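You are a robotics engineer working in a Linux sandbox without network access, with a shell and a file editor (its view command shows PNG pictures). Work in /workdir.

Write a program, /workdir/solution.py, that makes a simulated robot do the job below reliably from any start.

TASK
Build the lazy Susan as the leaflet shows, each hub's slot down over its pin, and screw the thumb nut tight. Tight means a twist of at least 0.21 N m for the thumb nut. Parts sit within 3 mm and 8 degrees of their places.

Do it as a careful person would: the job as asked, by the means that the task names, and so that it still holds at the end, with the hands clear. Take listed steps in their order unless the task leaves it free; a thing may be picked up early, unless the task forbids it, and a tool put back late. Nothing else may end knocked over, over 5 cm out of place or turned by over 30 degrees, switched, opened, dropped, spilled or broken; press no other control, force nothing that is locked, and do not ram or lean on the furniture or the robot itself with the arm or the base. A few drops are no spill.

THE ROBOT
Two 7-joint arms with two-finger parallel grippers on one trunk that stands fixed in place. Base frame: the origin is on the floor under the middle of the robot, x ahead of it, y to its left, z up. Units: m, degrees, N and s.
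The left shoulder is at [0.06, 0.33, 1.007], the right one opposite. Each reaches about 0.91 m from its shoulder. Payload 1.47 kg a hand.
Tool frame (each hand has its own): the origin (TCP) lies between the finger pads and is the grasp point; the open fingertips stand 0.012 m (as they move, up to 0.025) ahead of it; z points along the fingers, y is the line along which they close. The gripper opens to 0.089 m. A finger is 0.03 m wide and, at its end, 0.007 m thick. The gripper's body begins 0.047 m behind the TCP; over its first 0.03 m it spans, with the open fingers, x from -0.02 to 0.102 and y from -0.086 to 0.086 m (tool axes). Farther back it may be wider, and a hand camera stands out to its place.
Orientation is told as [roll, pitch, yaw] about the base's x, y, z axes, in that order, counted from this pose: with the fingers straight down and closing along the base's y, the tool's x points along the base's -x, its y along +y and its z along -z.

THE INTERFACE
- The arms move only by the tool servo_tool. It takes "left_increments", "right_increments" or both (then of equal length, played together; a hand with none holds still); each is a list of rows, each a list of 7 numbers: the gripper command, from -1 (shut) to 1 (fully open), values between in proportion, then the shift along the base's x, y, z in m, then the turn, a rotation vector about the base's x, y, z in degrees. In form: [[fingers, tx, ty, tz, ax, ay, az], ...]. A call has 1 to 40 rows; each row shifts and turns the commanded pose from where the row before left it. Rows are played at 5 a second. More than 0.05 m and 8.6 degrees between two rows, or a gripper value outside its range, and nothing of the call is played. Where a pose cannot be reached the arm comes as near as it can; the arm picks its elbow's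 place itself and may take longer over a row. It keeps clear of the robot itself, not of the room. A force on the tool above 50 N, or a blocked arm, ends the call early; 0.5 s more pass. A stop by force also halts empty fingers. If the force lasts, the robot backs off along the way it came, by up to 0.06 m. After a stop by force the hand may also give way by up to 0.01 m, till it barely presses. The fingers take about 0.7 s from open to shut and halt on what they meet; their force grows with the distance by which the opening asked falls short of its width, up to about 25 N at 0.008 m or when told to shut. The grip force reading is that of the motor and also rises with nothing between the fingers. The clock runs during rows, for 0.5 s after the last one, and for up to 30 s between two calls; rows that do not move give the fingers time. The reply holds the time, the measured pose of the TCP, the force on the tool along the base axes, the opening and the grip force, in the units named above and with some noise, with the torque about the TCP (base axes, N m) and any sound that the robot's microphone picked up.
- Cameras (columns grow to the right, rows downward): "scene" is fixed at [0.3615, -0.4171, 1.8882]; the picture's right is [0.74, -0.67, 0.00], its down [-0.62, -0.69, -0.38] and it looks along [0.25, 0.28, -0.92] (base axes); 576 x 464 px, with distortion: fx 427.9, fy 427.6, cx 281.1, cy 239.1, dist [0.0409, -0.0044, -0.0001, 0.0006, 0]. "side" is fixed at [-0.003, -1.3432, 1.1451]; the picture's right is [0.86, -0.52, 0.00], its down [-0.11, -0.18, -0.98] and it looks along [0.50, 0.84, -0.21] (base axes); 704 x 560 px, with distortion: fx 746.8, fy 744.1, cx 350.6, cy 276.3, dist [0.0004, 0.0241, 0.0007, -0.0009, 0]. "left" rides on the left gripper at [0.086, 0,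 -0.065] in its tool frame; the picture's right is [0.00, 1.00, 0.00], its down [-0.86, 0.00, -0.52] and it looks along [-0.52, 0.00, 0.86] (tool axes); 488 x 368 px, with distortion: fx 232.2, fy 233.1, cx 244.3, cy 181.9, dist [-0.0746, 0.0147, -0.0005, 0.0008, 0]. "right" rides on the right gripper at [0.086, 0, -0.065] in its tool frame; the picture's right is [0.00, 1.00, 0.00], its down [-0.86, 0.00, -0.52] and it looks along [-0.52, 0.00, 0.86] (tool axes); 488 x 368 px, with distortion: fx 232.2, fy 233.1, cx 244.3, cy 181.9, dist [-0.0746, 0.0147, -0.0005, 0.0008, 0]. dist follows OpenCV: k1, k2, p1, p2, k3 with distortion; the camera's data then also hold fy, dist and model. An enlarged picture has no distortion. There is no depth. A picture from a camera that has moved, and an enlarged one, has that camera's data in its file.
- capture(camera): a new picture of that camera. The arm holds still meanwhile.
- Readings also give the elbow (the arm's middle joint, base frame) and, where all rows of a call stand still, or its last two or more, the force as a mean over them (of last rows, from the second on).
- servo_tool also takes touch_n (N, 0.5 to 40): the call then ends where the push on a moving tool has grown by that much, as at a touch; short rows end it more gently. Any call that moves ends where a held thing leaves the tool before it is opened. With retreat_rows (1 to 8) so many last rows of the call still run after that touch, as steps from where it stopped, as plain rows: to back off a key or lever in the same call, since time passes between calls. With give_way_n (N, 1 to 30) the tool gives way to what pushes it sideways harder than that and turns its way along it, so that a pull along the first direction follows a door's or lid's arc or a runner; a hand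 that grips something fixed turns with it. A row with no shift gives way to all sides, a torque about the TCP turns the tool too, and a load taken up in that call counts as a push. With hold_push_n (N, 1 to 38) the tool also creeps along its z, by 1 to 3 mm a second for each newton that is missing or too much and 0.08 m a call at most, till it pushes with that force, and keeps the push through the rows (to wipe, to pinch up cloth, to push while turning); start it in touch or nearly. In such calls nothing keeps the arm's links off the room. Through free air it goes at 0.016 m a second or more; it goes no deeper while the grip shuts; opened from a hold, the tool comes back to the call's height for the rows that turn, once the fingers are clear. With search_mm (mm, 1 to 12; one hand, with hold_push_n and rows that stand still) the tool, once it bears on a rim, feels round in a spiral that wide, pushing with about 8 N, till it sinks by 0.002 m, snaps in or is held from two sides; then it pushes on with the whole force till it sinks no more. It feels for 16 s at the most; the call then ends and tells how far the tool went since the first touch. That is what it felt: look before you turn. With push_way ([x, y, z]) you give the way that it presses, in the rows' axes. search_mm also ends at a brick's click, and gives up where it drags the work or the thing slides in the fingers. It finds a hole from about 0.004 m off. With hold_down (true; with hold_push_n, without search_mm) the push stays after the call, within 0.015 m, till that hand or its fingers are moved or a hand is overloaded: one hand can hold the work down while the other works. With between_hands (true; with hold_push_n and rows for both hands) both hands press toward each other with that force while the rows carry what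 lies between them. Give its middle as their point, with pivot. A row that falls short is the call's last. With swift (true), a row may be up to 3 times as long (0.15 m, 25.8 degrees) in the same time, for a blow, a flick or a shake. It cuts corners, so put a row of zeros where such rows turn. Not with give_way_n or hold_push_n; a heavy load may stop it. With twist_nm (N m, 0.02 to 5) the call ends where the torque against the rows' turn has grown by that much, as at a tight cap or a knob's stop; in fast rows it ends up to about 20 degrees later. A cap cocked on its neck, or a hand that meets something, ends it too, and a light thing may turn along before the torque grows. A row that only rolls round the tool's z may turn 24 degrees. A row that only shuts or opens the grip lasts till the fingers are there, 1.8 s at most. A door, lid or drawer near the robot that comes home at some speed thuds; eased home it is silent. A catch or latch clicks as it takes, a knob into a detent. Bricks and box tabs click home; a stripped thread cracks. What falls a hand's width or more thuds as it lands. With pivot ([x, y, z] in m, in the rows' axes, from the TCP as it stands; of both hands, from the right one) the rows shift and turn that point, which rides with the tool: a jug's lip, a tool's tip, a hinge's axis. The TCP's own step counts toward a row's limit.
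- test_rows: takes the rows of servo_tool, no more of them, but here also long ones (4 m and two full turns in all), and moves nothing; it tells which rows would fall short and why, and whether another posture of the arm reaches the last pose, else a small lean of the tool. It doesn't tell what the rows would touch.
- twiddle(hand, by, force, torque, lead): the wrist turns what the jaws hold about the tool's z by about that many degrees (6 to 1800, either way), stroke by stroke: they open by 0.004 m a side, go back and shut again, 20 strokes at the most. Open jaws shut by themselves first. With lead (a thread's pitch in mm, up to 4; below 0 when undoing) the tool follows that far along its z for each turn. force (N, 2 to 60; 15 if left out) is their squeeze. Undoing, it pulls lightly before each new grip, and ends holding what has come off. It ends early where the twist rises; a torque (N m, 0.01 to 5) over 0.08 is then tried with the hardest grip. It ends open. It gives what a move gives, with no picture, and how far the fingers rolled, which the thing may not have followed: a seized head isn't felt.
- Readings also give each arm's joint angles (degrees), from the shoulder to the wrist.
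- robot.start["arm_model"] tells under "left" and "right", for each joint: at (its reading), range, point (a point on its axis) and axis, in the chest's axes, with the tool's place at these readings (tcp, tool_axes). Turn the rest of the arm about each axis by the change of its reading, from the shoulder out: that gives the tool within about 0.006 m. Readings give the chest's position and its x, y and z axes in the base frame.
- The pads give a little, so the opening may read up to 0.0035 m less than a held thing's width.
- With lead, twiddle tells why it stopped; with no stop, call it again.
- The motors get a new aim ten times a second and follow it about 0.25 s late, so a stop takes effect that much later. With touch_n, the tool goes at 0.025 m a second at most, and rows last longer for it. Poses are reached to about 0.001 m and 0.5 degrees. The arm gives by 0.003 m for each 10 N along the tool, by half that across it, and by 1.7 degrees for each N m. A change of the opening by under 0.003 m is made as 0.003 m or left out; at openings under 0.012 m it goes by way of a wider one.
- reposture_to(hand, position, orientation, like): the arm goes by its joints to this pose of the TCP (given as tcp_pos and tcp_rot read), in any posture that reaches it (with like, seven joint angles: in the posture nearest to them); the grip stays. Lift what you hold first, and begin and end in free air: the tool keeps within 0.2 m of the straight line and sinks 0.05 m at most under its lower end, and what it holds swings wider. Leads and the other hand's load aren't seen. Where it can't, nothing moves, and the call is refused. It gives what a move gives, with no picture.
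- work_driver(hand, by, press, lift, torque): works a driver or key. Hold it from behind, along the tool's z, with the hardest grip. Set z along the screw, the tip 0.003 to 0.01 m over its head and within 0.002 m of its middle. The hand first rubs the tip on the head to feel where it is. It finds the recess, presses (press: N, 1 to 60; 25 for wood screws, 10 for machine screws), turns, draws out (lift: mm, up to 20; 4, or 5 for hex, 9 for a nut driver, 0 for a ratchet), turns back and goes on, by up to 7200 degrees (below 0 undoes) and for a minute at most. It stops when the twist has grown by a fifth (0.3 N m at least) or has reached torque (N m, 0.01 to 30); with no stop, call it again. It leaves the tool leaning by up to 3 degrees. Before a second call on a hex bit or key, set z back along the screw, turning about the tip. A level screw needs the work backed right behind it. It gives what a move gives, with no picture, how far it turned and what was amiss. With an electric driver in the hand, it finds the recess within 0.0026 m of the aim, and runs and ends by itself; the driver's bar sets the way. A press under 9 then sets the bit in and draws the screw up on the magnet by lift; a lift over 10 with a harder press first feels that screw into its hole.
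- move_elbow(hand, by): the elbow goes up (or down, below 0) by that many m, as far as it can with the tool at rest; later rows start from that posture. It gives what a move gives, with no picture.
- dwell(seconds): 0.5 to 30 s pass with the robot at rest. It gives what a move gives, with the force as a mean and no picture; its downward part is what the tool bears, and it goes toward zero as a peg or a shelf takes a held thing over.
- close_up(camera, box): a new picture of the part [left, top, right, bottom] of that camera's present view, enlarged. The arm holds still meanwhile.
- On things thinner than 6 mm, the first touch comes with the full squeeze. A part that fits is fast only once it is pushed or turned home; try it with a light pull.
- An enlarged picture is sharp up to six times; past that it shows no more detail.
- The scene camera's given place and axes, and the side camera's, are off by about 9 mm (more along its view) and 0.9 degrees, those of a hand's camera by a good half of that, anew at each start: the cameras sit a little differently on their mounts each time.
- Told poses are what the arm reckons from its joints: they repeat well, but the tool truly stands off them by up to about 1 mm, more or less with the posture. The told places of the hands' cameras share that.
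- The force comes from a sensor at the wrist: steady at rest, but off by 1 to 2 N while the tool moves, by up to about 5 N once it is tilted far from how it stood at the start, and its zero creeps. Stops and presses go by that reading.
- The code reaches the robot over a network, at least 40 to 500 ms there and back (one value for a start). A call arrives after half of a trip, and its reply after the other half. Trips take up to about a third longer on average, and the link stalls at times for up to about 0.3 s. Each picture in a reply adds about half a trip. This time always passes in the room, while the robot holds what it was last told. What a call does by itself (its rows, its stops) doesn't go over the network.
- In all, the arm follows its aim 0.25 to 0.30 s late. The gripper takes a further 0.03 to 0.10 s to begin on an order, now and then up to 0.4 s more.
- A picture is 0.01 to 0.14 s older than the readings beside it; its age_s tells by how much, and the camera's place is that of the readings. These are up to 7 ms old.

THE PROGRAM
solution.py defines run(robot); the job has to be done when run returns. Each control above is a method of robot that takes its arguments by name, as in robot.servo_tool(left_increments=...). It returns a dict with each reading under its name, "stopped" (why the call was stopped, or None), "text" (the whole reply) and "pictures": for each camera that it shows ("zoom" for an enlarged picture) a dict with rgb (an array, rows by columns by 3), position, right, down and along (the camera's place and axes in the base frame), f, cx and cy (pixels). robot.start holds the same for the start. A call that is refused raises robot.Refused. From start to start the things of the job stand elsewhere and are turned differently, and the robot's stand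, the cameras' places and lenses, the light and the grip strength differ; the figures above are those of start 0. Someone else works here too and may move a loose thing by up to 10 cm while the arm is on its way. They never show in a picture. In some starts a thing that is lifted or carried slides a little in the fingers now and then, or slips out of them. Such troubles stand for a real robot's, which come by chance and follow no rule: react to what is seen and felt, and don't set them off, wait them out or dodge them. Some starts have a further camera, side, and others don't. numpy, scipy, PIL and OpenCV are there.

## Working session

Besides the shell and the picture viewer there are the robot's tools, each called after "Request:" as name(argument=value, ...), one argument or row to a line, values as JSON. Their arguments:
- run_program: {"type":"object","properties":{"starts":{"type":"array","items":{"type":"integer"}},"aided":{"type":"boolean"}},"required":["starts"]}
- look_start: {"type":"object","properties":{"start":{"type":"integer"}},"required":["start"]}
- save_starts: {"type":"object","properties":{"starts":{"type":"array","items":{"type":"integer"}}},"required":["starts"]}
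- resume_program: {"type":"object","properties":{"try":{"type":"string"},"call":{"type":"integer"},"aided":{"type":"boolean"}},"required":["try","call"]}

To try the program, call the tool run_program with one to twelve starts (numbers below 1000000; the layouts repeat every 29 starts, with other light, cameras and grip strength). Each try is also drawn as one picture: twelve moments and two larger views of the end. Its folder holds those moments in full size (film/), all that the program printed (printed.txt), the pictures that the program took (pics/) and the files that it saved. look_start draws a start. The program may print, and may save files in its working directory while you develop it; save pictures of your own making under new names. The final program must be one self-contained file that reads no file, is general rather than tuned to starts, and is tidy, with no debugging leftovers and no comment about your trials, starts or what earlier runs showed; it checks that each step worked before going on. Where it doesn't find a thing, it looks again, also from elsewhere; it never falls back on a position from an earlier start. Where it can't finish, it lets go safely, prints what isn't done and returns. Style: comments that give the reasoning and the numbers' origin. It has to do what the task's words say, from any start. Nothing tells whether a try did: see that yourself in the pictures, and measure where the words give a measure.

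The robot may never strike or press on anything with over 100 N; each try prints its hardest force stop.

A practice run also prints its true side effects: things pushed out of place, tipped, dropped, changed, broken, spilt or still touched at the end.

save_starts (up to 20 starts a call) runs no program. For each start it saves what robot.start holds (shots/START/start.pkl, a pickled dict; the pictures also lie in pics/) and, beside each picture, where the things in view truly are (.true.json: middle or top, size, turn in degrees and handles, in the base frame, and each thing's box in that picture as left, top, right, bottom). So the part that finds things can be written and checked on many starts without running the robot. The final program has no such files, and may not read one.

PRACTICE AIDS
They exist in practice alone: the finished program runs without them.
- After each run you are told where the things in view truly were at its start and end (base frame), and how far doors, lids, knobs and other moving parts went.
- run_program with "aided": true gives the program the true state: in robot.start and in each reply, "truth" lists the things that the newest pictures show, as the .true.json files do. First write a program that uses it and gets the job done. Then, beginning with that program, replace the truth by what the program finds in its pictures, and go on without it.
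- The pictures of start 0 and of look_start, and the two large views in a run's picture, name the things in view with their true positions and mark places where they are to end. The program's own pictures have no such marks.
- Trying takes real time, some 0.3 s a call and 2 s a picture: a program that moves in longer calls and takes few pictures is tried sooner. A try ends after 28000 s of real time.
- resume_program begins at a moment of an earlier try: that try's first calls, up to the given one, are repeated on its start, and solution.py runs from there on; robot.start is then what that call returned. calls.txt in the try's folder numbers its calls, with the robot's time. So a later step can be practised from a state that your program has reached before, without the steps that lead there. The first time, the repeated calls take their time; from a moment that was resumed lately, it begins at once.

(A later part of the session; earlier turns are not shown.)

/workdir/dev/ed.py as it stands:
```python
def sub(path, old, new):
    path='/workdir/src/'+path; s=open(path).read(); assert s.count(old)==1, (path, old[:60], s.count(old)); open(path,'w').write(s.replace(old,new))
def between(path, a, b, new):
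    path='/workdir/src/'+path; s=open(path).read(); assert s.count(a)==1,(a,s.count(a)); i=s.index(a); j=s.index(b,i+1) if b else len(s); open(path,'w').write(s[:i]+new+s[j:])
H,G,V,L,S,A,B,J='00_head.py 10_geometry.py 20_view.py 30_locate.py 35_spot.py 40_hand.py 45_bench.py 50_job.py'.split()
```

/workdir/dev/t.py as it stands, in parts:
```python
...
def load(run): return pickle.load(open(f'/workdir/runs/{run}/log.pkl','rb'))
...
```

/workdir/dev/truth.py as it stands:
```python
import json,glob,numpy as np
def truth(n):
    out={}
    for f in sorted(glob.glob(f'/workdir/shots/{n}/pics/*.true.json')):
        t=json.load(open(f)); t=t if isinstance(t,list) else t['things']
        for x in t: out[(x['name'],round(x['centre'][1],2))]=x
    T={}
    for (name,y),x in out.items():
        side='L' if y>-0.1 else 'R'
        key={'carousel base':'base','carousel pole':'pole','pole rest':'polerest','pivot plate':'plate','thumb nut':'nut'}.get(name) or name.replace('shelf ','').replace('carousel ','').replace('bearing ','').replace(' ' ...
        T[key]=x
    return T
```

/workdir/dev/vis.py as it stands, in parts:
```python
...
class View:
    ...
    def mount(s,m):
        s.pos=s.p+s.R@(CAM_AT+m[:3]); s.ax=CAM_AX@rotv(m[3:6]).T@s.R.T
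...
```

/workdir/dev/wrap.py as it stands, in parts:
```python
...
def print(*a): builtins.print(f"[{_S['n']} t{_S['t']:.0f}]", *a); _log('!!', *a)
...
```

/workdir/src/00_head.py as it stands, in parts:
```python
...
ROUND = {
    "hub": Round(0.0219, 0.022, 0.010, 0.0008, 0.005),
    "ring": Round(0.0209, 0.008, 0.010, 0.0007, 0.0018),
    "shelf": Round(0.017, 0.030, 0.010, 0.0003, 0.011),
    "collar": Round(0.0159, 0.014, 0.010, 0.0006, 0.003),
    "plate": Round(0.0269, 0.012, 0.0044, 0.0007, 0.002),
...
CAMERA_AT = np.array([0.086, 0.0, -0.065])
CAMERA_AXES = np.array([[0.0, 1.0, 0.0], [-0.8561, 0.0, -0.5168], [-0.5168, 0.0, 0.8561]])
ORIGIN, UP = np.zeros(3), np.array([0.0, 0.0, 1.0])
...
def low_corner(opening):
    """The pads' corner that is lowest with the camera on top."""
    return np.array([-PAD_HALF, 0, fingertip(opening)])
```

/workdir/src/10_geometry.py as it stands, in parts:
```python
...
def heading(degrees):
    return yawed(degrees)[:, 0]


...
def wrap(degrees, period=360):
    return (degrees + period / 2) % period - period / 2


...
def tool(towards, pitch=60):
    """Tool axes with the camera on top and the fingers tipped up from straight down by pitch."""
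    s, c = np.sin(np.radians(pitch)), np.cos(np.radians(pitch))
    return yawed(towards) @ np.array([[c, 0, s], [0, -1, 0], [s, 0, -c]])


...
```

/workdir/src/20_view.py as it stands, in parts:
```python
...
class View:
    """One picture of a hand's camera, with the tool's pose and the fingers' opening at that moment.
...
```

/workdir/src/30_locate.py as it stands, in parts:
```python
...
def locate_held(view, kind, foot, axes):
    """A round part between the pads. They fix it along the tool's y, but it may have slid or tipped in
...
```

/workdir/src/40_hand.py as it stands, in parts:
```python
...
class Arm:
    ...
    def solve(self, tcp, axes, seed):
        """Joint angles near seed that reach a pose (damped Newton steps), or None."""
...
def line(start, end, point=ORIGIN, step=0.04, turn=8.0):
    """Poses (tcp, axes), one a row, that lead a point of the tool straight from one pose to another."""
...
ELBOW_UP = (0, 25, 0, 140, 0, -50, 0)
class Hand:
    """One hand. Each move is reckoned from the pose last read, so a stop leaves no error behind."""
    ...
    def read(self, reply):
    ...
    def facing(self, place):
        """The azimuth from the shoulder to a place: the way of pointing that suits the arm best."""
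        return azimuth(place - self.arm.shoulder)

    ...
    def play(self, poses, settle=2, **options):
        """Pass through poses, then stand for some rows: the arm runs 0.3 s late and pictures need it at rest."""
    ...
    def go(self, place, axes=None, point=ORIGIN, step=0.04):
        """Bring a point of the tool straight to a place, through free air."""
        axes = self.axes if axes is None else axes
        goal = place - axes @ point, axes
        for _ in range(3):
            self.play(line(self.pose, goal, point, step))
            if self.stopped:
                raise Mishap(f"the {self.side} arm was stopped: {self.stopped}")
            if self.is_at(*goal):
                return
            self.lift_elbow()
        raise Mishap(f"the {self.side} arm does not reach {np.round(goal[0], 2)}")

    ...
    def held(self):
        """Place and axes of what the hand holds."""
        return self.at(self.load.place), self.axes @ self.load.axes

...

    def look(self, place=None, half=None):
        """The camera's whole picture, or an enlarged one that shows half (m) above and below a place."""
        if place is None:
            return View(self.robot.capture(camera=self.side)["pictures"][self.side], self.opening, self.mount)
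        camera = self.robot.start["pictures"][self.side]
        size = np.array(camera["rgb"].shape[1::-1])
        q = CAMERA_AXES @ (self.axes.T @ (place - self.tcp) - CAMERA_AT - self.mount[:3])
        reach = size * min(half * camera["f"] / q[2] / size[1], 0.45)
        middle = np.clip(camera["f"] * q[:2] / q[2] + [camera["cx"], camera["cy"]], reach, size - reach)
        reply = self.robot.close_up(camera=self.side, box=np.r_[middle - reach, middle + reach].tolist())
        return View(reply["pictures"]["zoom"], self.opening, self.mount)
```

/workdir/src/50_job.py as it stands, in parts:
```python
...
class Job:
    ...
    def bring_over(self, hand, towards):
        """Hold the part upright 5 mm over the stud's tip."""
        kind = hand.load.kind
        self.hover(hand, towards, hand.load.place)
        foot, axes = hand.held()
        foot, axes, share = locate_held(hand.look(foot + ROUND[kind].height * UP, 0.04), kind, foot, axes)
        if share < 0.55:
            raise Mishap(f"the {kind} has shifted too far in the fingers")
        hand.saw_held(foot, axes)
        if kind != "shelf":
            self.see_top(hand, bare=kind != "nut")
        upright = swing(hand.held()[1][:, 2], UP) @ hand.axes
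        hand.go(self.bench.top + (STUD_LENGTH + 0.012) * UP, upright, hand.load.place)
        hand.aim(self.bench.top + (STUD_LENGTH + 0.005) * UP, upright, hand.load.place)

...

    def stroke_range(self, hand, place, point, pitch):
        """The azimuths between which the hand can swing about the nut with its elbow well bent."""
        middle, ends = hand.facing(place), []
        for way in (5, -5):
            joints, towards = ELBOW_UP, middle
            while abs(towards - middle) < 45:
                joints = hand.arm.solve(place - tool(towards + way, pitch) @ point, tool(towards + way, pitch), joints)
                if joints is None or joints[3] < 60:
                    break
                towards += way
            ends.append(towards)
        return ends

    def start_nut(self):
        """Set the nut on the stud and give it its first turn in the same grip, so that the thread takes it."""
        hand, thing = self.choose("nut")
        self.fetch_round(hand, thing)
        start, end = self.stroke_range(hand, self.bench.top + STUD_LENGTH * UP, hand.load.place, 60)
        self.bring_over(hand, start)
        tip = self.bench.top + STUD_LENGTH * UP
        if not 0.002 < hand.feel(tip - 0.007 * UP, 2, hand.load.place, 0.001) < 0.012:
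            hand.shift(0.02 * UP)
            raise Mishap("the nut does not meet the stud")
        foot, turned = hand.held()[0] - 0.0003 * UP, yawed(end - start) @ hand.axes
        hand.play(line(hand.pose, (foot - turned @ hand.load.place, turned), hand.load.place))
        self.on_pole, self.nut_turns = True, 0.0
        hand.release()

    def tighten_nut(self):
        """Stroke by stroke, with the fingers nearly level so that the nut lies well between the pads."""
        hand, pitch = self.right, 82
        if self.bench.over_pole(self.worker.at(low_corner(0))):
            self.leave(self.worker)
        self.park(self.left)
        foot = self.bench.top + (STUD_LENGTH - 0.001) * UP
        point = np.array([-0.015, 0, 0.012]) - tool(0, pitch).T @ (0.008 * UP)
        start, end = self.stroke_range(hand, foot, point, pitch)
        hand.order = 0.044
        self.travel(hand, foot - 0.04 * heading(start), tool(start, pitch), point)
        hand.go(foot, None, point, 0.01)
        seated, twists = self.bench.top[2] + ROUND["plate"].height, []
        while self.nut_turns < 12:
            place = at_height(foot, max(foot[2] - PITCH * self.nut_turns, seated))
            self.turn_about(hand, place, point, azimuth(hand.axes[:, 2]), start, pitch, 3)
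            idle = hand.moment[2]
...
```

```bash
cd /workdir && cat src/30_locate.py src/35_spot.py; ls runs | tail -20; cat dev/lg.sh dev/c.sh
```

```text
# ---------------------------------------------------------------- locating things

def finger_outline(view):
    """The edges of both fingers that stand against the background; their tips are bevelled by 1.6 mm."""
    tip, w = fingertip(view.opening) - 0.0016, view.opening / 2 + 0.0001
    parts = []
    for s in (1, -1):
        inner, outer = s * w, s * (w + 0.0068)
        parts += [segment([-0.0142, inner, tip - 0.034], [-0.0142, inner, tip - 0.005], 20),
                  segment([-0.011, inner, tip], [0.010, inner, tip], 14),
                  segment([0.0164, outer, tip - 0.016], [0.0164, outer, tip - 0.005], 10),
                  segment([0.0164, inner + s * 0.003, tip - 0.0013], [0.0164, outer - s * 0.001, tip - 0.0013], 6)]
    return placed(join(*parts), view.tcp, view.tool_axes)


def base_outline(socket, yaw):
    board = rectangle(BASE_HALF, BASE_HALF, BASE_TOP - SOCKET_TOP, 12)
    return placed(join(board, rectangle(*SLOT_HALF, 0, 8), arc(SOCKET_R, 0, 32)), socket, yawed(yaw))


def calibrate_on_fingers(views):
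    """The camera's mount, from the fingers in its pictures. That ties its place to the tool, but
    tells little about its turn. The given place may be 12 mm off."""
    def model(mount, view):
        view.set_mount(mount)
        return [finger_outline(view)]

    for view in views:
        view.clear[3:-3, 3:-3] = 1
    starts = [np.r_[depth * CAMERA_AXES[2], np.zeros(4)] for depth in np.arange(-0.012, 0.013, 0.003)]
    mount, (share,) = locate(views, model, starts, [0.005] * 3 + [0.002] * 3 + [0.0005], 0.015)
    return mount, share


def calibrate_on_base(views, socket, yaw):
    """The camera's mount and the socket's place and yaw, from pictures of it from several sides."""
    def model(x, view):
        view.set_mount(x[:7])
        return [finger_outline(view), base_outline(x[7:10], np.degrees(x[10]))]

    mount, _ = calibrate_on_fingers(views)
    starts = [np.r_[mount, socket, np.radians(yaw + more)] for more in (-4, -2, 0, 2, 4)]
    x, shares = locate(views, model, starts, [0.005] * 3 + [0.015] * 3 + [0.002, 0.01, 0.01, 0.0006, 0.05], 0.015, 0.0015)
    return x[:7], x[7:10], np.degrees(x[10]), shares.min()


def tilted(x, y):
    return rotation([x, y, 0])


def top_face(kind, foot):
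    part = ROUND[kind]
    return placed(join(arc(part.radius, part.height - 0.0003, 48), arc(part.bore, part.height - part.bevel, 32)), foot)


def locate_lying(view, kind, foot):
    """A round part that stands level. It stands at foot's height unless another one fits clearly better,
    as when it has come down on something's edge."""
    def fit(z):
        top = view.behind(foot + ROUND[kind].height * UP, z + ROUND[kind].height)
        x, (share,) = locate([view], lambda x, v: [top_face(kind, at_height(x, z))], [top[:2]], [0.01, 0.01], 0.012)
        return at_height(x, z), share

    best = fit(foot[2])
    if best[1] < 0.8:
        other = max((fit(z) for z in foot[2] + np.arange(-0.012, 0.015, 0.003) if z > TABLE - 0.001), key=lambda f: f[1])
        best = other if other[1] > best[1] + 0.15 else best
    return best


def held_outlines(kind, foot, axes, eye):
    """The top's edge with the bore's near edge, and the bore's lower edge across from it. The bore's
    far edge at the top is left out: it is faint, and easily mistaken for the lower one."""
    part = ROUND[kind]
    eye = axes.T @ (eye - foot)
    near = np.arctan2(eye[1], eye[0])
    top = join(arc(part.radius, part.height - 0.0003, 48), arc(part.bore, part.height - part.bevel, 16, near, 1.2))
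    return [placed(outline, foot, axes) for outline in (top, arc(part.bore, part.bevel, 20, near + np.pi, 0.9))]


def locate_held(view, kind, foot, axes):
    """A round part between the pads. They fix it along the tool's y, but it may have slid or tipped in
    their plane. The camera looks almost along the bore, so only the bore's lower edge tells a tilt,
    and things seen through the bore can mimic that edge: a tilt is believed only where no such edge
    fits the part as it was taken, and another fits well."""
    middle = ROUND[kind].height * axes[:, 2]

    def pose(x):
        turn = rotation(x[3] * view.tool_axes[:, 1])
        return foot + view.tool_axes @ x[:3] + middle - turn @ middle, turn @ axes

    def fit(model, starts, tipping, reach):
        return locate([view], lambda x, v: model(*pose(x), v.eye), starts, [0.002, 0.0005, 0.002, tipping], reach, 0.0004)

    level, (share,) = fit(lambda *at: held_outlines(kind, *at)[:1], [np.zeros(4)], 1e-4, 0.012)
    x, shares = fit(partial(held_outlines, kind), [level], 0.03, 0.0004)
    if shares[1] < 0.6:
        x, shares = fit(partial(held_outlines, kind), [[*level[:3], np.radians(tip)] for tip in range(-20, 21, 2)], 0.02, 0.0004)
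    # A tilt is seen only to 1.5 degrees, and the bores' play takes up that much.
    return *pose(x if shares[1] >= 0.6 and abs(np.degrees(x[3])) > 2.5 else level), max(share, shares[0])


def locate_notch(view, foot):
    """Which way the slot under a standing hub runs: where its wall is darkest just over the table."""
    eye = view.eye - foot
    turns = azimuth(eye) + np.arange(-76, 76.1, 0.5)
    wall = np.array([[foot + ROUND["hub"].radius * heading(a) + z * UP for z in (0.002, 0.003, 0.004, 0.009, 0.011)] for a in turns])
    grey = view.colours(view.project(wall)).mean(2)
    darker = np.clip(1 - grey[:, :3].mean(1) / grey[:, 3:].mean(1), 0, 0.5)
    width = round(np.degrees(NOTCH_WIDTH / ROUND["hub"].radius) / 0.5)
    window = np.r_[-np.ones(8) / 16, np.ones(width) / width, -np.ones(8) / 16]
    score = np.convolve(darker, window, "valid")
    return wrap(turns[score.argmax() + len(window) // 2], 180), score.max()


def pin_axes(yaw, rise):
    """Axes with z along a pin, from its tail to its tip (radians)."""
    return rotation(yaw * UP) @ rotation([0, np.pi / 2 - rise, 0])


def pin_shaft(middle, axes, eye, back, front):
    return placed(flanks(axes.T @ (eye - middle), PIN_R, back, front, 14), middle, axes)


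def pin_end(middle, axes, eye, end):
    """The pin's tail (end = -1) or tip (1), which is bevelled by 0.9 mm."""
    eye, z = axes.T @ (eye - middle), end * PIN_HALF
    faces_eye = (eye[2] - z) * end > 0
    rim = arc(PIN_R - 0.0009, z, 14, np.arctan2(eye[1], eye[0]) + np.pi * faces_eye, 1.2)
    return placed(join(flanks(eye, PIN_R, 0.76 * z, 0.95 * z, 7), rim), middle, axes)


def lying_pin_outline(x, view):
    pin = x[:3], pin_axes(*x[3:]), view.eye
    return [join(pin_end(*pin, -1), pin_shaft(*pin, -0.0235, 0.0235), pin_end(*pin, 1))]


def locate_lying_pin(views, middle, yaw):
    """A pin that may lie at any height and lean on something, from two sides or more. The first picture
    tells the lines of sight to its ends, and the others how far along them the ends are.
    Returns its middle and axes, and the least share."""
    starts = [[*middle, np.radians(yaw + more), 0] for more in np.arange(-12, 13, 2)]
    x, _ = locate(views[:1], lying_pin_outline, starts, [0.01, 0.01, 0.01, 0.05, 0.001], 0.012, 0.0005)
    starts = []
    for lean in np.arange(-0.012, 0.013, 0.002):
        tail, tip = (views[0].behind(x[:3] + end * PIN_HALF * pin_axes(x[3], 0)[:, 2], x[2] + end * lean) for end in (-1, 1))
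        starts.append([*(tail + tip) / 2, np.radians(azimuth(tip - tail)), np.arcsin(unit(tip - tail)[2])])
    x, shares = locate(views, lying_pin_outline, starts, [0.01, 0.01, 0.01, 0.05, 0.1], 0.01, 0.0005, drift=0.0002)
    # A slope is seen only to 4 degrees.
    return x[:3], pin_axes(x[3], x[4] * (abs(np.degrees(x[4])) > 4)), shares.min()


def relocate_pin(view, middle, axes):
    """The same from one picture, with the pin's height and slope known."""
    start = [*middle, np.radians(azimuth(axes[:, 2])), np.arcsin(axes[2, 2])]
    x, (share,) = locate([view], lying_pin_outline, [start], [0.01, 0.01, 0.0003, 0.05, 0.001], 0.006, 0.0005)
    return x[:3], pin_axes(*x[3:]), share


def hole_outline(height, eye):
    """The mouth of a cross hole on the eye's side, in the pole's frame."""
    a = np.linspace(0, 2 * np.pi, 28, endpoint=False)
    y, z = HOLE_R * np.cos(a), HOLE_R * np.sin(a)
    x = np.sign(eye[0]) * np.sqrt(POLE_R ** 2 - y * y)
    directions = np.c_[y * z / x, -z, y]
    return np.array([np.c_[x, y, z + height], directions / np.linalg.norm(directions, axis=1)[:, None]])


def pole_at_hole(centre, yaw, eye):
    axes = rotation(yaw * UP)
    eye = axes.T @ (eye - centre)
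    return placed(join(hole_outline(0, eye), flanks(eye, POLE_R, -0.012, 0.02, 14)), centre, axes)


def locate_pin_at_hole(own, other, hole, yaw, middle, axes):
    """A held pin and the hole before it, seen by the holding hand and by the other one.
    Returns the hole's middle and yaw, the pin's middle and axes, and the lesser share."""
    def pin(x):
        return middle + own.tool_axes @ x[4:7], rotation(own.tool_axes @ x[7:]) @ axes

    def model(x, v):
        held = join(pin_shaft(*pin(x), v.eye, -0.0065, 0.0235), pin_end(*pin(x), v.eye, 1))
        return [pole_at_hole(x[:3], x[3], v.eye), held]

    other.hide_finger(own, np.sign((other.eye - own.tcp) @ own.tool_axes[:, 1]))
    starts = [np.r_[hole, np.radians(yaw), 0, 0, 0, 0, np.radians(tip), 0] for tip in (0, -5, 5, -10, 10, -16, 16)]
    x, shares = locate([own, other], model, starts, [0.003, 0.003, 0.001, 0.03, 0.004, 0.0004, 0.004, 0.004, 0.06, 0.004],
                       0.006, 0.0003, drift=0.0015)
    return x[:3], np.degrees(x[3]), *pin(x), shares.min()


def locate_pin_in_hole(views, hole, yaw, depth):
    """A pin that sticks in its hole by about depth. It hangs askew as far as its play lets it.
    Returns the hole's middle, the pin's middle and axes, and the least share."""
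    def pin(x):
        mouth = x[:3] - POLE_R * heading(yaw) + (PIN_R - HOLE_R) * UP
        axes = pin_axes(x[4], x[5])
        return mouth + (x[3] - PIN_HALF) * axes[:, 2], axes

    def model(x, v):
        eye = yawed(-yaw) @ (v.eye - x[:3])
        pole = placed(join(flanks(eye, POLE_R, 0.004, 0.02, 12), hole_outline(0, eye)[:, 3:12]), x[:3], yawed(yaw))
        shaft = pin_shaft(*pin(x), v.eye, -0.019, PIN_HALF - x[3] - 0.0015)
        return [pole, pin_end(*pin(x), v.eye, -1), pin_end(*pin(x), v.eye, 1) if depth > PIN_THROUGH else shaft]

    # The hole is 0.8 mm wider than the pin, and its mouth is chamfered.
    hanging = 0.0012 / depth if depth < PIN_HALF else 0
    starts = [[*hole, depth + more, np.radians(yaw + skew), hanging] for more in (0, -0.004, 0.004) for skew in (0, -4, 4)]
    x, shares = locate(views, model, starts, [0.001, 0.001, 0.0005, 0.004, 0.05, 0.05], 0.004, 0.0003, drift=0.0015)
    return x[:3], *pin(x), shares.min()


def tang_outline(eye):
    """The tang's edges that show, and the shoulder's, in the pole's frame."""
    (b, a), (sx, sy) = TANG_HALF, np.sign(eye[:2])
    corners = [(sx, 1), (sx, -1)] + [(-sx, sy)] * int(abs(eye[1]) > 0.35 * abs(eye[0]))
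    parts = [segment([i * b, j * a, 0.002 - TANG_LENGTH], [i * b, j * a, -0.004], 12) for i, j in corners]
    parts.append(segment([sx * b, -0.85 * a, -TANG_LENGTH], [sx * b, 0.85 * a, -TANG_LENGTH], 14))
    return join(*parts, arc(POLE_R, 0, 14, np.arctan2(eye[1], eye[0]), 1.3))


def lying_axes(yaw):
    """The pole's axes as it is laid out, with its stud towards yaw (radians) and its tang on edge."""
    return rotation(yaw * UP) @ np.array([[0, 0, 1], [-1, 0, 0], [0, -1, 0]])


def lying_pole_outlines(shoulder, axes, eye):
    """The shaft, the tang's end and the stud's end."""
    eye = axes.T @ (eye - shoulder)
    near, top = np.arctan2(eye[1], eye[0]), POLE_LENGTH
    stud = join(flanks(eye, STUD_R, top + 0.003, top + STUD_LENGTH - 0.002, 10), flanks(eye, POLE_R, top - 0.02, top - 0.002, 6),
                arc(STUD_R - 0.0005, top + STUD_LENGTH, 6, near, 1.0), arc(POLE_R - 0.0008, top, 12, near, 1.3))
    tang = join(tang_outline(eye), flanks(eye, POLE_R, 0.002, 0.02, 6))
    return [placed(outline, shoulder, axes) for outline in (flanks(eye, POLE_R, 0.02, top - 0.02, 30), tang, stud)]


def locate_lying_pole(view, middle, yaw, reach):
    """The pole with its stud towards about yaw. Returns the shaft's middle, the yaw, and the scores
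    of the shaft, the tang's end and the stud's end."""
    def model(x, v):
        axes = lying_axes(x[2])
        return lying_pole_outlines(at_height(x, middle[2]) - POLE_LENGTH / 2 * axes[:, 2], axes, v.eye)

    # The long shaft is found first. The ends, which are easily mistaken, are then only slid along it.
    starts = [[*middle[:2], np.radians(yaw + more)] for more in (0, -1, 1, -2, 2, -3, 3)]
    x, _ = locate([view], lambda x, v: model(x, v)[:1], starts, [0.01, 0.01, 0.03], reach, 0.001)
    starts = [x + along * heading(np.degrees(x[2])) for along in np.arange(-3 * reach, 3 * reach, 0.001)]
    x, _ = locate([view], model, starts, [0.003, 0.003, 0.005], 0.001, 0.001)
    return at_height(x, middle[2]), np.degrees(x[2]), np.array([view.search(o, 0.0005, 0.0005)[1] for o in model(x, view)])


def locate_tang(views, shoulder, axes, socket, yaw):
    """The held pole's lower end and the socket under it, from two sides.
    Returns the shoulder's place and the pole's axes, the socket's place and yaw, and the lesser share."""
    def model(x, v):
        turned = rotation(x[3:6]) @ axes
        eye = turned.T @ (v.eye - x[:3])
        pole = join(tang_outline(eye), hole_outline(HOLE_HEIGHTS[0], eye), flanks(eye, POLE_R, 0.002, 0.04, 14))
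        return [placed(pole, x[:3], turned), placed(join(rectangle(*SLOT_HALF, 0, 8), arc(SOCKET_R, 0, 32)), x[6:9], rotation(x[9] * UP))]

    starts = [np.r_[shoulder, 0, 0, np.radians(turn), socket, np.radians(yaw)] for turn in (0, -5, 5, -10, 10)]
    x, shares = locate(views, model, starts, [0.005] * 3 + [0.02, 0.02, 0.1] + [0.003, 0.003, 0.001, 0.01], 0.015, 0.0004, drift=0.0007)
    return x[:3], rotation(x[3:6]) @ axes, x[6:9], np.degrees(x[9]), shares.min()


def stud_outline(eye, bare=True):
    """The stud and (unless the plate covers it) the pole's top; the origin is in the top face."""
    near = np.arctan2(eye[1], eye[0])
    parts = [arc(STUD_R - 0.001, STUD_LENGTH, 20), arc(STUD_R, STUD_LENGTH - 0.0015, 8, near, 1.2)]
    if bare:
        return join(*parts, arc(POLE_R - 0.0016, 0, 24, near, 2.3), arc(POLE_R, -0.0015, 24, near, 2.3))
    return join(*parts, arc(ROUND["plate"].radius, ROUND["plate"].height - 0.0003, 40))


def locate_pole_top(view, top, bare, reach):
    def model(x, v):
        return [placed(stud_outline(v.eye - x, bare), x)]

    x, (share,) = locate([view], model, [top], [0.01, 0.01, 0.0004], reach, 0.0005)
    return x, share


# ---------------------------------------------------------------- spotting loose things

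# The part of the table that the arms reach; the leaflet stands behind it.
AREA = np.array([[0.515, -0.72], [1.01, 0.56]])

# A top face's (brightness, blueness), as logarithms of its ratio to the brown table's: that cancels
# exposure and colour cast.
WHITE, BLUE, GREY, BLACK = (0.8, 0.38), (0.23, 0.93), (0.08, 0.39), (-0.5, 0.39)
COLOUR = {"hub": WHITE, "ring": BLUE, "collar": GREY, "plate": WHITE, "nut": BLACK}

# place is the middle of the underside for round parts, of the axis for pins and the pole, and of
# the socket's top for the base. yaw is the way that a pin or the pole lies, or the base's x.
Sighting = namedtuple("Sighting", "kind place yaw score")


class Overhead:
    """A picture redrawn as a map with square cells, true to scale at the height z."""

    def __init__(self, view, z, cell):
        self.cell = cell
        # Farther than 0.42 m from the camera a pixel spans over 2 mm, too much for the small parts.
        reach = 0.42 if cell < 0.002 else 0.7
        low, high = np.maximum(AREA[0], view.eye[:2] - reach), np.minimum(AREA[1], view.eye[:2] + reach)
        self.cells = np.stack(np.meshgrid(*[np.arange(a, b, cell) for a, b in zip(low, high)], [z], indexing="ij"), -1)[:, :, 0]
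        rays = self.cells - view.eye
        distance = np.linalg.norm(rays, axis=2)
        pixels = view.project(self.cells)
        # Far off its axis the lens formula folds back into the picture.
        valid = (rays @ view.axes[2] > 0.5 * distance) & (distance < reach)
        self.seen = (view.lookup(view.clear, pixels) * valid).astype(np.float32)
        self.colours = view.colours(pixels)
        r, g, b = np.moveaxis(np.log((self.colours + 2) / (view.table_colour() + 2)), -1, 0).astype(np.float32)
        self.brightness, self.blueness, self.greenness = (r + g + b) / 3, b - r, g - (r + b) / 2

    def stencil(self, reach, yaw=0.0):
        """Offsets along and across yaw of the cells round a middle one, and their distances."""
        steps = np.arange(-int(reach / self.cell), int(reach / self.cell) + 1) * self.cell
        x, y = np.tensordot(yawed(-yaw)[:2, :2], np.meshgrid(steps, steps, indexing="ij"), 1)
        return x, y, np.hypot(x, y) + 1e-9

    def total(self, image, weights):
        return cv2.filter2D(image * self.seen, -1, weights.astype(np.float32), borderType=cv2.BORDER_CONSTANT)

    def mean(self, image, shape):
        """The mean of what is seen of a shape, laid round each cell; it fades where under 60% is seen."""
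        return self.total(image, shape) / np.maximum(self.total(1, shape), 0.6 * shape.sum())

    def roundness(self, *radii):
        """For each radius, how much of a circle round each cell runs along edges."""
        field = edge_field(self.colours, 1.0)
        x, y, r = self.stencil(max(radii) + 3 * self.cell)
        for radius in radii:
            ring = np.exp(-0.5 * ((r - radius) / (0.55 * self.cell)) ** 2)
            along = self.total(field[0], ring * (y * y - x * x) / r ** 2) + self.total(field[1], ring * 2 * x * y / r ** 2)
            yield along / np.maximum(self.total(1, ring), 0.75 * ring.sum())

    def best_yaw(self, shade, yaws, reach, shapes):
        """By how much shade is higher in the first of shapes(x, y) than in each of the others,
        at the yaw that suits each cell best."""
        scores = []
        for yaw in yaws:
            body, *borders = shapes(*self.stencil(reach, yaw)[:2])
            scores.append(np.min([self.total(shade, body / body.sum() - b / b.sum()) for b in borders], 0))
        return np.max(scores, 0), np.asarray(yaws)[np.argmax(scores, 0)]

    def peaks(self, kind, score, least, apart, drop=0.0, yaws=None):
        score, found = score.copy(), []
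        while score.max() > least and len(found) < 4:
            at = np.unravel_index(score.argmax(), score.shape)
            found.append(Sighting(kind, self.cells[at] - drop * UP, 0.0 if yaws is None else yaws[at], score[at]))
            score[np.linalg.norm(self.cells - self.cells[at], axis=2) < apart] = -1
        return found


def spot_small_round(view, kind, floor):
    """An edge round the top, one round the bore, and the right colour between them."""
    part = ROUND[kind]
    chart = Overhead(view, floor + part.height, 0.00125)
    outer, inner = chart.roundness(part.radius, part.bore)
    r = chart.stencil(part.radius)[2]
    face = (r > part.bore + 0.0015) & (r < part.radius - 0.0015)
    off = np.hypot((chart.mean(chart.brightness, face) - COLOUR[kind][0]) / 0.4,
                   (chart.mean(chart.blueness, face) - COLOUR[kind][1]) / 0.3)
    return chart.peaks(kind, (0.7 * outer + 0.3 * inner) * np.exp(-0.25 * off ** 4), 0.68, 0.03, part.height)


def spot_shelf(view, floor):
    """An edge along the rim, and white within it."""
    chart = Overhead(view, floor + TRAY_HEIGHT, 0.003)
    rim, = chart.roundness(TRAY_R)
    white = chart.mean(np.clip(chart.blueness / 0.25, 0, 1), chart.stencil(0.1)[2] < 0.1)
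    return chart.peaks("shelf", rim * white, 0.55, 0.2, TRAY_HEIGHT)


def bar(half_length, half_width):
    """A bar, the strips on its two sides, and its continuation, so that a long edge does not pass."""
    def shapes(x, y):
        beside = [(np.abs(x) < half_length) & (np.abs(y - s * 2.8 * half_width) < 0.7 * half_width) for s in (1, -1)]
        beyond = (np.abs(np.abs(x) - 1.4 * half_length) < 0.15 * half_length) & (np.abs(y) < 1.5 * half_width)
        return [(np.abs(x) < half_length) & (np.abs(y) < half_width), *beside, beyond]
    return shapes


def spot_pin(view, z):
    """Brass is greener and less blue than both the table and the wooden rest."""
    chart = Overhead(view, z, 0.00125)
    brass = np.clip((2 * chart.greenness - chart.blueness) / 0.7, 0, 1)
    score, yaws = chart.best_yaw(brass, np.arange(-90, 90, 10), 0.04, bar(PIN_HALF, 0.0025))
    return chart.peaks("pin", score, 0.42, 0.04, yaws=yaws)


def spot_pole(view, z):
    """The polished pole mirrors the grey ceiling along its top."""
    chart = Overhead(view, z, 0.003)
    score, yaws = chart.best_yaw(np.clip(chart.blueness / 0.3, 0, 1), np.arange(0, 180, 3), 0.18, bar(POLE_LENGTH / 2, 0.007))
    return chart.peaks("pole", score * (chart.cells[..., 0] < 0.9), 0.5, 0.2, yaws=yaws)


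def spot_base(view):
    """A square tan board with a white socket in its middle."""
    def within_and_without(x, y):
        return [np.abs(np.maximum(np.abs(x), np.abs(y)) - BASE_HALF - s) < 0.006 for s in (-0.006, 0.006)]

    chart = Overhead(view, BASE_TOP, 0.003)
    tan = ((chart.brightness > 0.15) & (chart.blueness < 0.1)).astype(np.float32)
    score, yaws = chart.best_yaw(tan, np.arange(-45, 45, 3), 0.175, within_and_without)
    socket = chart.mean(chart.brightness, chart.stencil(0.03)[2] < 0.03) > 0.4
    return chart.peaks("base", score * socket, 0.45, 0.2, BASE_TOP - SOCKET_TOP, yaws)


def spot(view, kind, floor=TABLE):
    if kind == "base":
        return spot_base(view)
    if kind == "pole":
        return spot_pole(view, POLE_ON_REST)
    if kind == "pin":
        return spot_pin(view, floor + PIN_ON_REST - TABLE)
    return spot_shelf(view, floor) if kind == "shelf" else spot_small_round(view, kind, floor)

032_start11
032_start13
032_start6
032_start8
033_start0
033_start10
033_start11
033_start12
033_start13
033_start14
033_start3
033_start5
033_start7
033_start9
034_start11
034_start15
034_start17
034_start18
034_start5
034_start7
#!/bin/bash
# lg.sh run from-regex to-regex
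sed -n "/$2/,/$3/p" /workdir/runs/$1/log.txt | sed -E 's/serv //; s/\["?(left|right) joints allow[^]]*\]"?\]?//; s/  +/ /g; s/\[ /[/g; s/, /,/g' | cut -c1-${4:-170}
#!/bin/bash
# c.sh run regex before after [width] : context round the first match, joints dropped
grep -m${6:-1} -B$3 -A$4 -E "$2" /workdir/runs/$1/log.txt | sed -E 's/serv //; s/\["?(left|right) joints allow[^]]*\]"?\]?//; s/  +/ /g; s/\[ /[/g; s/, /,/g; s/\[-?[0-9]+ -?[0-9]+ -?[0-9]+ [0-9]+ -?[0-9]+ -?[0-9]+ -?[0-9]+\]//; s/stopped in row/stop/; s/the force on the tool changed by as much as/F/' | cut -c1-${5:-150}
```

```bash
cd /workdir && cat dev/q9.py; cat dev/t.py; ls runs/034_start17; head -c 1500 runs/034_start17/calls.txt
```

```text
from t import *
import re,os
D=[]
for run in sorted(os.listdir('/workdir/runs')):
    if not run.startswith(('033','034')): continue
    R=Rec(run); last={'l':[], 'r':[]}
    for l in open(f'/workdir/runs/{run}/log.txt'):
        m=re.match(r'(\d+) t\d+ \w+ ([lr]) \d+ \[([^]]*)\].*?\[([- \d]+)\] ',l)
        if m: last[m[2]].append((int(m[1]),np.array(m[3].split(),float),m[4]))
    for n,p in R.pics.items():
        prev=[x for x in last[p['cam'][0]] if x[0]<n][-1]
        u,_,v=np.linalg.svd(np.array([p['right'],p['down'],p['along']])); ax=(u@v).T@CAMERA_AXES
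        d=np.linalg.norm(np.array(p['position'])-ax@CAMERA_AT-prev[1]); D.append(d)
        if d>0.0015: print(run,n,round(d*1e3,1),prev[1],prev[2])
print(np.percentile(D,[50,80,90,95,98,99])*1e3,len(D))
import glob,pickle,sys,time
for f in sorted(glob.glob('/workdir/src/*.py')): exec(compile(open(f).read(),f,'exec'))
np.set_printoptions(precision=4,suppress=True,linewidth=200)
sys.path.insert(0,'/workdir/dev')
from truth import truth
STARTS=(0,3,5,9,12,16,21,26)
def load(run): return pickle.load(open(f'/workdir/runs/{run}/log.pkl','rb'))
def view(p,m=None): return View(p,p['state'][p['cam']+'_opening'] if 'state' in p else p['opening'],np.zeros(7) if m is None else m)
def draw(v,*outs,S=2,gamma=1,mask=False):
    im=(255*(v.image/255)**gamma).astype(np.uint8)
    if mask: im=im.copy(); im[v.clear==0,2]//=2; im[v.clear==0,2]+=100
    im=cv2.resize(im,None,fx=S,fy=S,interpolation=cv2.INTER_CUBIC)
    for o,col in zip(outs,[(0,255,0),(255,0,0),(0,0,255),(255,0,255)]*5):
        for u in v.project(o[0] if o.ndim==3 else o):
            if np.all(np.abs(u)<5000): cv2.circle(im,(int((u[0]+.5)*S*16-8),int((u[1]+.5)*S*16-8)),24,col,-1,cv2.LINE_AA,4)
    return im
def sheet(ims,cols,w=None,path='/workdir/pics/a.png',h=None):
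    w=w or ims[0].shape[1]; h=h or int(w*ims[0].shape[0]/ims[0].shape[1])
    ims=[cv2.resize(i,(w,h),interpolation=cv2.INTER_AREA) for i in ims]
    while len(ims)%cols: ims.append(ims[0]*0)
    cv2.imwrite(path,np.vstack([np.hstack(ims[r:r+cols]) for r in range(0,len(ims),cols)])[:,:,::-1])

class Rec:
    def __init__(s,run):
        s.pics={}; s.fits=[]
        with open(f'/workdir/runs/{run}/rec.pkl','rb') as f:
            while True:
                try: x=pickle.load(f)
                except Exception: break
                if 'pic' in x: s.pics[x['pic']['n']]=x['pic']
                else: s.fits.append(x)
    def pic(s,n):
        p=dict(s.pics[n]); p['rgb']=cv2.imdecode(p['rgb'],1); return p
    def un(s,x):
        if isinstance(x,dict) and 'view' in x:
            v=View(s.pic(x['view']),x['opening'],x['mount']); v.n=x['view']; return v
        return [s.un(y) for y in x] if isinstance(x,list) else x
    def args(s,f): return [s.un(a) for a in f['args']]
    def of(s,name): return [f for f in s.fits if f['fit']==name]
def label(im,t):
    im=np.ascontiguousarray(im); cv2.putText(im,str(t),(4,int(im.shape[1]/28)),0,im.shape[1]/800,(255,255,0),max(1,im.shape[1]//480)); return im
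calls.txt
film
film.png
log.txt
pics
printed.txt
rec.pkl
solution.py
1 4.0 s reposture_to
2 5.8 s servo_tool
3 6.0 s capture
4 10.4 s servo_tool
5 10.6 s capture
6 17.8 s reposture_to
7 19.6 s servo_tool
8 19.8 s capture
9 24.6 s servo_tool
10 24.8 s capture
11 29.9 s servo_tool
12 32.6 s servo_tool
13 32.8 s capture
14 34.7 s servo_tool
15 34.9 s capture
16 37.1 s servo_tool
17 37.2 s capture
18 41.2 s servo_tool
19 44.8 s servo_tool
20 44.9 s capture
21 47.1 s servo_tool
22 47.2 s capture
23 49.6 s servo_tool
24 49.8 s capture
25 54.8 s servo_tool
26 58.0 s servo_tool
27 58.1 s capture
28 61.3 s close_up
29 63.2 s servo_tool
30 66.8 s reposture_to
31 68.4 s servo_tool
32 68.6 s capture
33 70.2 s servo_tool
34 72.7 s servo_tool
35 74.2 s servo_tool
36 75.8 s servo_tool
37 77.9 s servo_tool
38 81.4 s servo_tool
39 84.9 s servo_tool
40 88.4 s servo_tool
41 89.9 s servo_tool
42 91.3 s servo_tool
43 95.1 s servo_tool
44 95.2 s close_up
45 97.7 s servo_tool
46 97.9 s close_up
47 100.9 s servo_tool
48 102.1 s servo_tool
49 103.4 s servo_tool
50 105.2 s servo_tool
51 106.5 s servo_tool
52 107.0 s close_up
53 109.4 s servo_tool
54 109.6 s close_up
55 112.2 s servo_tool
56 113.5 s servo_tool
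57 117.7 s servo_tool
58 119.8 s servo_tool
59 121.3 s servo_tool
60 123.0 s servo_tool
61 127.0 s reposture_to
62 129.5 s servo_tool
63 132.1 s servo_tool
64 132.2 s capture
65 138.0 s close_up
66 140.8 s servo_tool
67 140.9 s close_up
68 144.4 s servo_tool
69 144.5 s close_up
70 145.9 s servo_tool
71 148.4 s servo_tool
72 150.0 s servo_tool
73 151.5 s servo_tool
```

```bash
cd /workdir/dev && python3 q9.py | tail -32; python3 - <<'E'
import pickle
s=pickle.load(open('/workdir/shots/3/start.pkl','rb')) if __import__('os').path.exists('/workdir/shots/3/start.pkl') else None
print(s.keys() if s else None)
E
```

```text
033_start0 189 1.7 [ 0.6859 -0.1869  0.9313] -19  37  14 104 -85 -39  44
033_start10 24 2.2 [ 0.63   -0.0984  0.8317]  53  50  -6 102  43 -34 -18
033_start10 245 4.5 [ 0.6598 -0.1249  1.0699]  18   5   6 126  28 -11 -26
033_start10 246 3.7 [ 0.6598 -0.1249  1.0699]  18   5   6 126  28 -11 -26
033_start12 108 1.6 [ 0.6504 -0.0326  1.0727]  32  14   0 114   0  -8   0
033_start13 245 4.2 [ 0.6606 -0.114   1.0701]  19   5   2 126   9 -11  -8
033_start14 282 1.5 [ 0.6769 -0.1112  1.0686]  18   8   8 120  39 -10 -36
033_start5 170 1.8 [ 0.6578 -0.1425  1.0702]  11   3  10 128  17 -12 -15
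033_start9 165 1.8 [ 0.6725 -0.1337  1.0707]  18   6   1 125   7 -11  -6
034_start11 117 1.6 [0.7648 0.0504 0.8213] -30  85  63  82 -80   2  -1
034_start11 126 1.6 [0.7648 0.0504 0.8213] -30  85  63  82 -80   2  -1
034_start17 278 2.3 [ 0.6977 -0.1294  1.0689]  23  10  -6 120  -2 -10   3
034_start17 279 1.6 [ 0.6977 -0.1294  1.0689]  23  10  -6 120  -2 -10   3
034_start5 32 1.6 [ 0.5879 -0.0673  0.8217]  20  48   4  69   9  82 119
034_start5 255 1.7 [0.6966 0.019  0.9349] -25  52  48  98 -82 -10  31
034_start5 319 5.2 [ 0.657  -0.1437  1.0782]   6   2  10 128 -10 -10   8
034_start5 338 5.6 [ 0.6556 -0.1379  1.0768]   3   2  17 128  11 -11 -10
034_start5 357 3.0 [ 0.657  -0.1432  1.0779]   3   2  16 128   8 -11  -8
034_start5 494 1.6 [ 0.6303 -0.5406  0.8016]  -4  44 -20 130  -6 -53  16
034_start7 134 1.6 [ 0.659  -0.1325  1.0708]  16   4   2 128   2 -11  -2
034_start7 145 1.6 [ 0.5109 -0.3751  0.8349]   3  28  -9 162  -2 -70   4
034_start7 146 1.6 [ 0.5109 -0.3751  0.8349]   3  28  -9 162  -2 -70   4
034_start7 172 1.5 [ 0.6616 -0.1293  1.0695]  24   4  -4 127   4 -12  -3
034_start7 241 1.5 [ 0.615  -0.3254  0.8354] -20  45  -7 111 -85 -60  29
034_start7 333 1.5 [ 0.6687 -0.0617  1.0674]  35  20  -1 106  10  -6  -9
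034_start7 377 1.5 [ 0.6598 -0.1312  1.0783] -20   6  30 117 -73  -6  66
034_start7 476 1.6 [ 0.6165 -0.0519  1.0956]  29   0   0 116 -76  22  87
034_start7 528 1.5 [ 0.5381 -0.1588  0.8896] -10  20   8 147 -50 -49   9
034_start7 610 1.6 [ 0.6521 -0.2356  1.0298]  -16   32    3   87 -111  -58   73
034_start7 614 1.7 [ 0.6519 -0.2362  1.0945] -77  68 101 114 -41  33 -28
034_start7 818 2.1 [ 0.5306 -0.249   0.8891]  36  29   6 129  90 -60 -26
[0.7183 1.0284 1.2046 1.3411 1.515  1.6429] 1479
dict_keys(['stopped', 'text', 'time', 'left_tcp_pos', 'left_tcp_rot', 'left_ft_force', 'left_moment', 'left_opening', 'left_grasp_force', 'left_joint angles', 'left_elbow', 'right_tcp_pos', 'right_tcp_rot', 'right_ft_force', 'right_moment', 'right_opening', 'right_grasp_force', 'right_joint angles', 'right_elbow', 'chest position', 'chest axes', 'pictures', 'arm_model'])
```

```bash
cd /workdir/dev && cat truth.py | head -30; ls ../shots | tr '\n' ' '; python3 - <<'E'
from ed import *
between(A,'    def look(self, place=None, half=None):',None,'''    def picture(self, place, half):
        """The camera's whole picture, or an enlarged one that shows half (m) above and below a place."""
        if place is None:
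            reply = self.robot.capture(camera=self.side)
        else:
            camera = self.robot.start["pictures"][self.side]
            size = np.array(camera["rgb"].shape[1::-1])
            q = CAMERA_AXES @ (self.axes.T @ (place - self.tcp) - CAMERA_AT - self.mount[:3])
            reach = size * min(half * camera["f"] / q[2] / size[1], 0.45)
            middle = np.clip(camera["f"] * q[:2] / q[2] + [camera["cx"], camera["cy"]], reach, size - reach)
            reply = self.robot.close_up(camera=self.side, box=np.r_[middle - reach, middle + reach].tolist())
        self.read(reply)
        return reply["pictures"][self.side if place is None else "zoom"]

    def look(self, place=None, half=None):
        """A picture is older than the camera's place that comes with it, so the arm must have been at rest."""
        for _ in range(4):
            before, picture = self.tcp, self.picture(place, half)
            if np.linalg.norm(self.tcp - before) < 0.0007:
                break
        return View(picture, self.opening, self.mount)
''')
sub(A,'''            self.play(line(self.pose, goal, point, step))
            if self.stopped:
''','''            self.play(line(self.pose, goal, point, step))
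            if not self.stopped and np.linalg.norm(self.tcp - goal[0]) > 0.002:
                self.play([], 2)    # near a straight wrist the arm runs later still
            if self.stopped:
''')
sub(J,'''        foot, axes = hand.held()
        foot, axes, share = locate_held(hand.look(foot + ROUND[kind].height * UP, 0.04), kind, foot, axes)
''','''        view = hand.look(hand.held()[0] + ROUND[kind].height * UP, 0.04)
        foot, axes, share = locate_held(view, kind, *hand.held())
''')
sub(J,'def stroke_range(self, hand, place, point, pitch):','def stroke_range(self, hand, place, point, pitch, most):')
sub(J,'while abs(towards - middle) < 45:','while abs(towards - middle) < most:')
sub(J,'hand.load.place, 60)\n','hand.load.place, 60, 25)\n')
sub(J,'self.stroke_range(hand, foot, point, pitch)','self.stroke_range(hand, foot, point, pitch, 45)')
E
```

```text
import json,glob,numpy as np
def truth(n):
    out={}
    for f in sorted(glob.glob(f'/workdir/shots/{n}/pics/*.true.json')):
        t=json.load(open(f)); t=t if isinstance(t,list) else t['things']
        for x in t: out[(x['name'],round(x['centre'][1],2))]=x
    T={}
    for (name,y),x in out.items():
        side='L' if y>-0.1 else 'R'
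        key={'carousel base':'base','carousel pole':'pole','pole rest':'polerest','pivot plate':'plate','thumb nut':'nut'}.get(name) or name.replace('shelf ','').replace('carousel ','').replace('bearing ','').replace(' ','')+side
        T[key]=x
    return T
0 1 10 11 12 13 14 15 16 17 18 19 2 20 21 22 23 24 25 26 27 28 29 3 30 31 4 5 6 7 8 9 
```

```bash
cd /workdir/dev && cat > q10.py <<'E'
from t import *
class R:
    def __init__(s,st): s.start=st
for n in range(29):
    st=pickle.load(open(f'/workdir/shots/{n}/start.pkl','rb')); T=truth(n)
    hands=[Hand(R(st),'left'),Hand(R(st),'right')]
    out=[]
    for k,t in T.items():
        if 'pin' in k and 'rest' not in k:
            c=np.array(t['centre']); yaw=wrap(t['yaw'],180)
            r=[]
            for h in hands:
                y=h.facing(c)+wrap(yaw-h.facing(c),180)
                j=h.arm.solve(c-tool(y)@low_corner(0.006),tool(y),ELBOW_UP); r.append(None if j is None else int(j[3]))
            out.append(f"{c[:2].round(2)} y{yaw:.0f} tail{(c-0.25*heading(yaw))[1]:.2f} {r}")
    print(n,*out,sep='   ')
E
python3 q10.py; grep -n '"yaw"' ../shots/3/pics/000_scene.true.json | head -3
```

```text
0   [0.67 0.07] y-88 tail0.32 [None, None]   [ 0.69 -0.27] y-87 tail-0.02 [None, None]
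1   [0.67 0.05] y-77 tail0.29 [46, None]   [ 0.69 -0.26] y-79 tail-0.02 [29, None]
2   [0.74 0.08] y-90 tail0.33 [None, None]   [ 0.72 -0.26] y-81 tail-0.01 [None, None]
3   [0.73 0.07] y78 tail-0.18 [None, None]   [ 0.65 -0.31] y87 tail-0.56 [None, None]
4   [0.76 0.05] y88 tail-0.20 [None, None]   [ 0.67 -0.31] y78 tail-0.55 [None, None]
5   [0.7  0.04] y68 tail-0.19 [None, 35]   [ 0.75 -0.29] y87 tail-0.54 [None, None]
6   [0.64 0.06] y-85 tail0.31 [37, None]   [ 0.73 -0.27] y-60 tail-0.06 [None, None]
7   [0.7  0.05] y-76 tail0.30 [None, None]   [ 0.67 -0.26] y-82 tail-0.02 [38, None]
8   [0.68 0.08] y-81 tail0.32 [None, None]   [ 0.67 -0.27] y-85 tail-0.02 [35, None]
9   [0.64 0.06] y85 tail-0.19 [None, None]   [ 0.73 -0.26] y-80 tail-0.01 [None, None]
10   [0.67 0.06] y89 tail-0.19 [None, None]   [ 0.65 -0.3 ] y-54 tail-0.10 [57, 82]
11   [0.74 0.08] y-61 tail0.30 [48, None]   [ 0.67 -0.28] y71 tail-0.52 [None, 45]
12   [0.71 0.07] y86 tail-0.18 [None, None]   [ 0.64 -0.23] y-78 tail0.01 [69, None]
13   [0.64 0.07] y87 tail-0.18 [None, None]   [ 0.68 -0.26] y-86 tail-0.01 [None, None]
14   [0.66 0.07] y-87 tail0.32 [None, None]   [ 0.65 -0.25] y70 tail-0.48 [None, 68]
15   [0.64 0.06] y-86 tail0.31 [39, None]   [ 0.65 -0.26] y-89 tail-0.01 [None, None]
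16   [0.7  0.04] y-90 tail0.29 [None, None]   [ 0.64 -0.28] y-80 tail-0.03 [54, None]
17   [0.66 0.06] y82 tail-0.19 [None, None]   [ 0.65 -0.28] y-83 tail-0.03 [44, None]
18   [0.72 0.08] y81 tail-0.17 [None, None]   [ 0.64 -0.31] y-81 tail-0.07 [35, None]
19   [0.63 0.08] y-59 tail0.29 [108, None]   [ 0.67 -0.26] y-78 tail-0.02 [46, None]
20   [0.67 0.07] y-67 tail0.30 [74, None]   [ 0.67 -0.27] y-85 tail-0.02 [27, None]
21   [0.64 0.07] y68 tail-0.16 [None, 81]   [ 0.76 -0.28] y-73 tail-0.04 [None, None]
22   [0.64 0.07] y-79 tail0.32 [61, None]   [ 0.63 -0.3 ] y79 tail-0.55 [None, 43]
23   [0.74 0.07] y87 tail-0.18 [None, None]   [ 0.69 -0.27] y-86 tail-0.02 [None, None]
24   [0.66 0.07] y79 tail-0.18 [None, None]   [ 0.64 -0.3 ] y-67 tail-0.06 [54, 49]
25   [0.73 0.07] y76 tail-0.17 [None, None]   [ 0.64 -0.25] y88 tail-0.50 [None, None]
26   [0.62 0.05] y80 tail-0.20 [None, 63]   [ 0.6  -0.26] y77 tail-0.50 [None, 77]
27   [0.71 0.06] y-83 tail0.31 [None, None]   [ 0.64 -0.26] y-87 tail-0.01 [None, None]
28   [0.59 0.08] y80 tail-0.17 [None, 76]   [ 0.65 -0.28] y87 tail-0.53 [None, None]
1:{"time_s": 0.0, "things": [{"name": "carousel base", "centre": [0.786, -0.094, 0.761], "size": [0.22, 0.22, 0.042], "yaw": -83.0, "tilt": 0, "foot_top_z": [0.74, 0.782], "box": [260, 179, 358, 274]}, {"name": "carousel pole", "centre": [0.571, -0.081, 0.759], "size": [0.019, 0.019, 0.271], "yaw": -6.0, "tilt": 90, "foot_top_z": [0.749, 0.77], "box": [229, 252, 305, 313]}, {"name": "shelf pin", "centre": [0.728, 0.069, 0.757], "size": [0.006, 0.006, 0.05], "yaw": -102.0, "tilt": 90, "foot_top_z": [0.753, 0.76], "box": [246, 205, 260, 218]}, {"name": "shelf hub", "centre": [0.583, 0.13, 0.751], "size": [0.044, 0.044, 0.022], "yaw": -100.0, "tilt": 0, "foot_top_z": [0.74, 0.762], "box":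 [200, 233, 217, 250]}, {"name": "bearing ring", "centre": [0.555, 0.211, 0.744], "size": [0.042, 0.042, 0.008], "yaw": -92.0, "tilt": 0, "foot_top_z": [0.74, 0.748], "box": [174, 228, 188, 242]}, {"name": "carousel shelf", "centre": [0.768, 0.268, 0.755], "size": [0.256, 0.256, 0.03], "yaw": -94.0, "tilt": 0, "foot_top_z": [0.74, 0.77], "box": [162, 129, 247, 209]}, {"name": "shelf collar", "centre": [0.564, 0.268, 0.747], "size": [0.032, 0.032, 0.014], "yaw": -95.0, "tilt": 0, "foot_top_z": [0.74, 0.754], "box": [160, 218, 173, 229]}, {"name": "shelf pin", "centre": [0.647, -0.309, 0.757], "size": [0.006, 0.006, 0.05], "yaw": -93.0, "tilt": 90, "foot_top_z": [0.753, 0.76], "box": [344, 295, 356, 311]}, {"name": "shelf hub", "centre": [0.657, -0.38, 0.751], "size": [0.044, 0.044, 0.022], "yaw": -72.0, "tilt": 0, "foot_top_z": [0.74, 0.762], "box": [365, 305, 382, 322]}, {"name": "bearing ring", "centre": [0.578, -0.347, 0.744], "size": [0.042, 0.042, 0.008], "yaw": -114.0, "tilt": 0, "foot_top_z": [0.74, 0.748], "box": [341, 324, 357, 340]}, {"name": "carousel shelf", "centre": [0.874, -0.433, 0.755], "size": [0.256, 0.256, 0.03], "yaw": -92.0, "tilt": 0, "foot_top_z": [0.74, 0.77], "box": [381, 216, 474, 305]}, {"name": "shelf collar", "centre": [0.575, -0.455, 0.747], "size": [0.032, 0.032, 0.014], "yaw": -77.0, "tilt": 0, "foot_top_z": [0.74, 0.754], "box": [377, 349, 390, 361]}, {"name": "pivot plate", "centre": [0.581, 0.341, 0.746], "size": [0.054, 0.054, 0.012], "yaw": -101.0, "tilt": 0, "foot_top_z": [0.74, 0.752], "box": [141, 197, 160, 215]}, {"name": "thumb nut", "centre": [0.629, -0.507, 0.747], "size": [0.032, 0.032, 0.015], "yaw": -110.0, "tilt": 0, "foot_top_z": [0.74, 0.755], "box": [403, 342, 416, 355]}, {"name": "pole rest", "centre": [0.572, -0.08, 0.749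], "size": [0.18, 0.032, 0.018], "yaw": -96.0, "tilt": 0, "foot_top_z": [0.74, 0.758], "box": [240, 261, 295, 307]}, {"name": "pin rest", "centre": [0.647, -0.308, 0.748], "size": [0.028, 0.044, 0.017], "yaw": -93.0, "tilt": 0, "foot_top_z": [0.74, 0.757], "box": [341, 294, 357, 313]}]}
```

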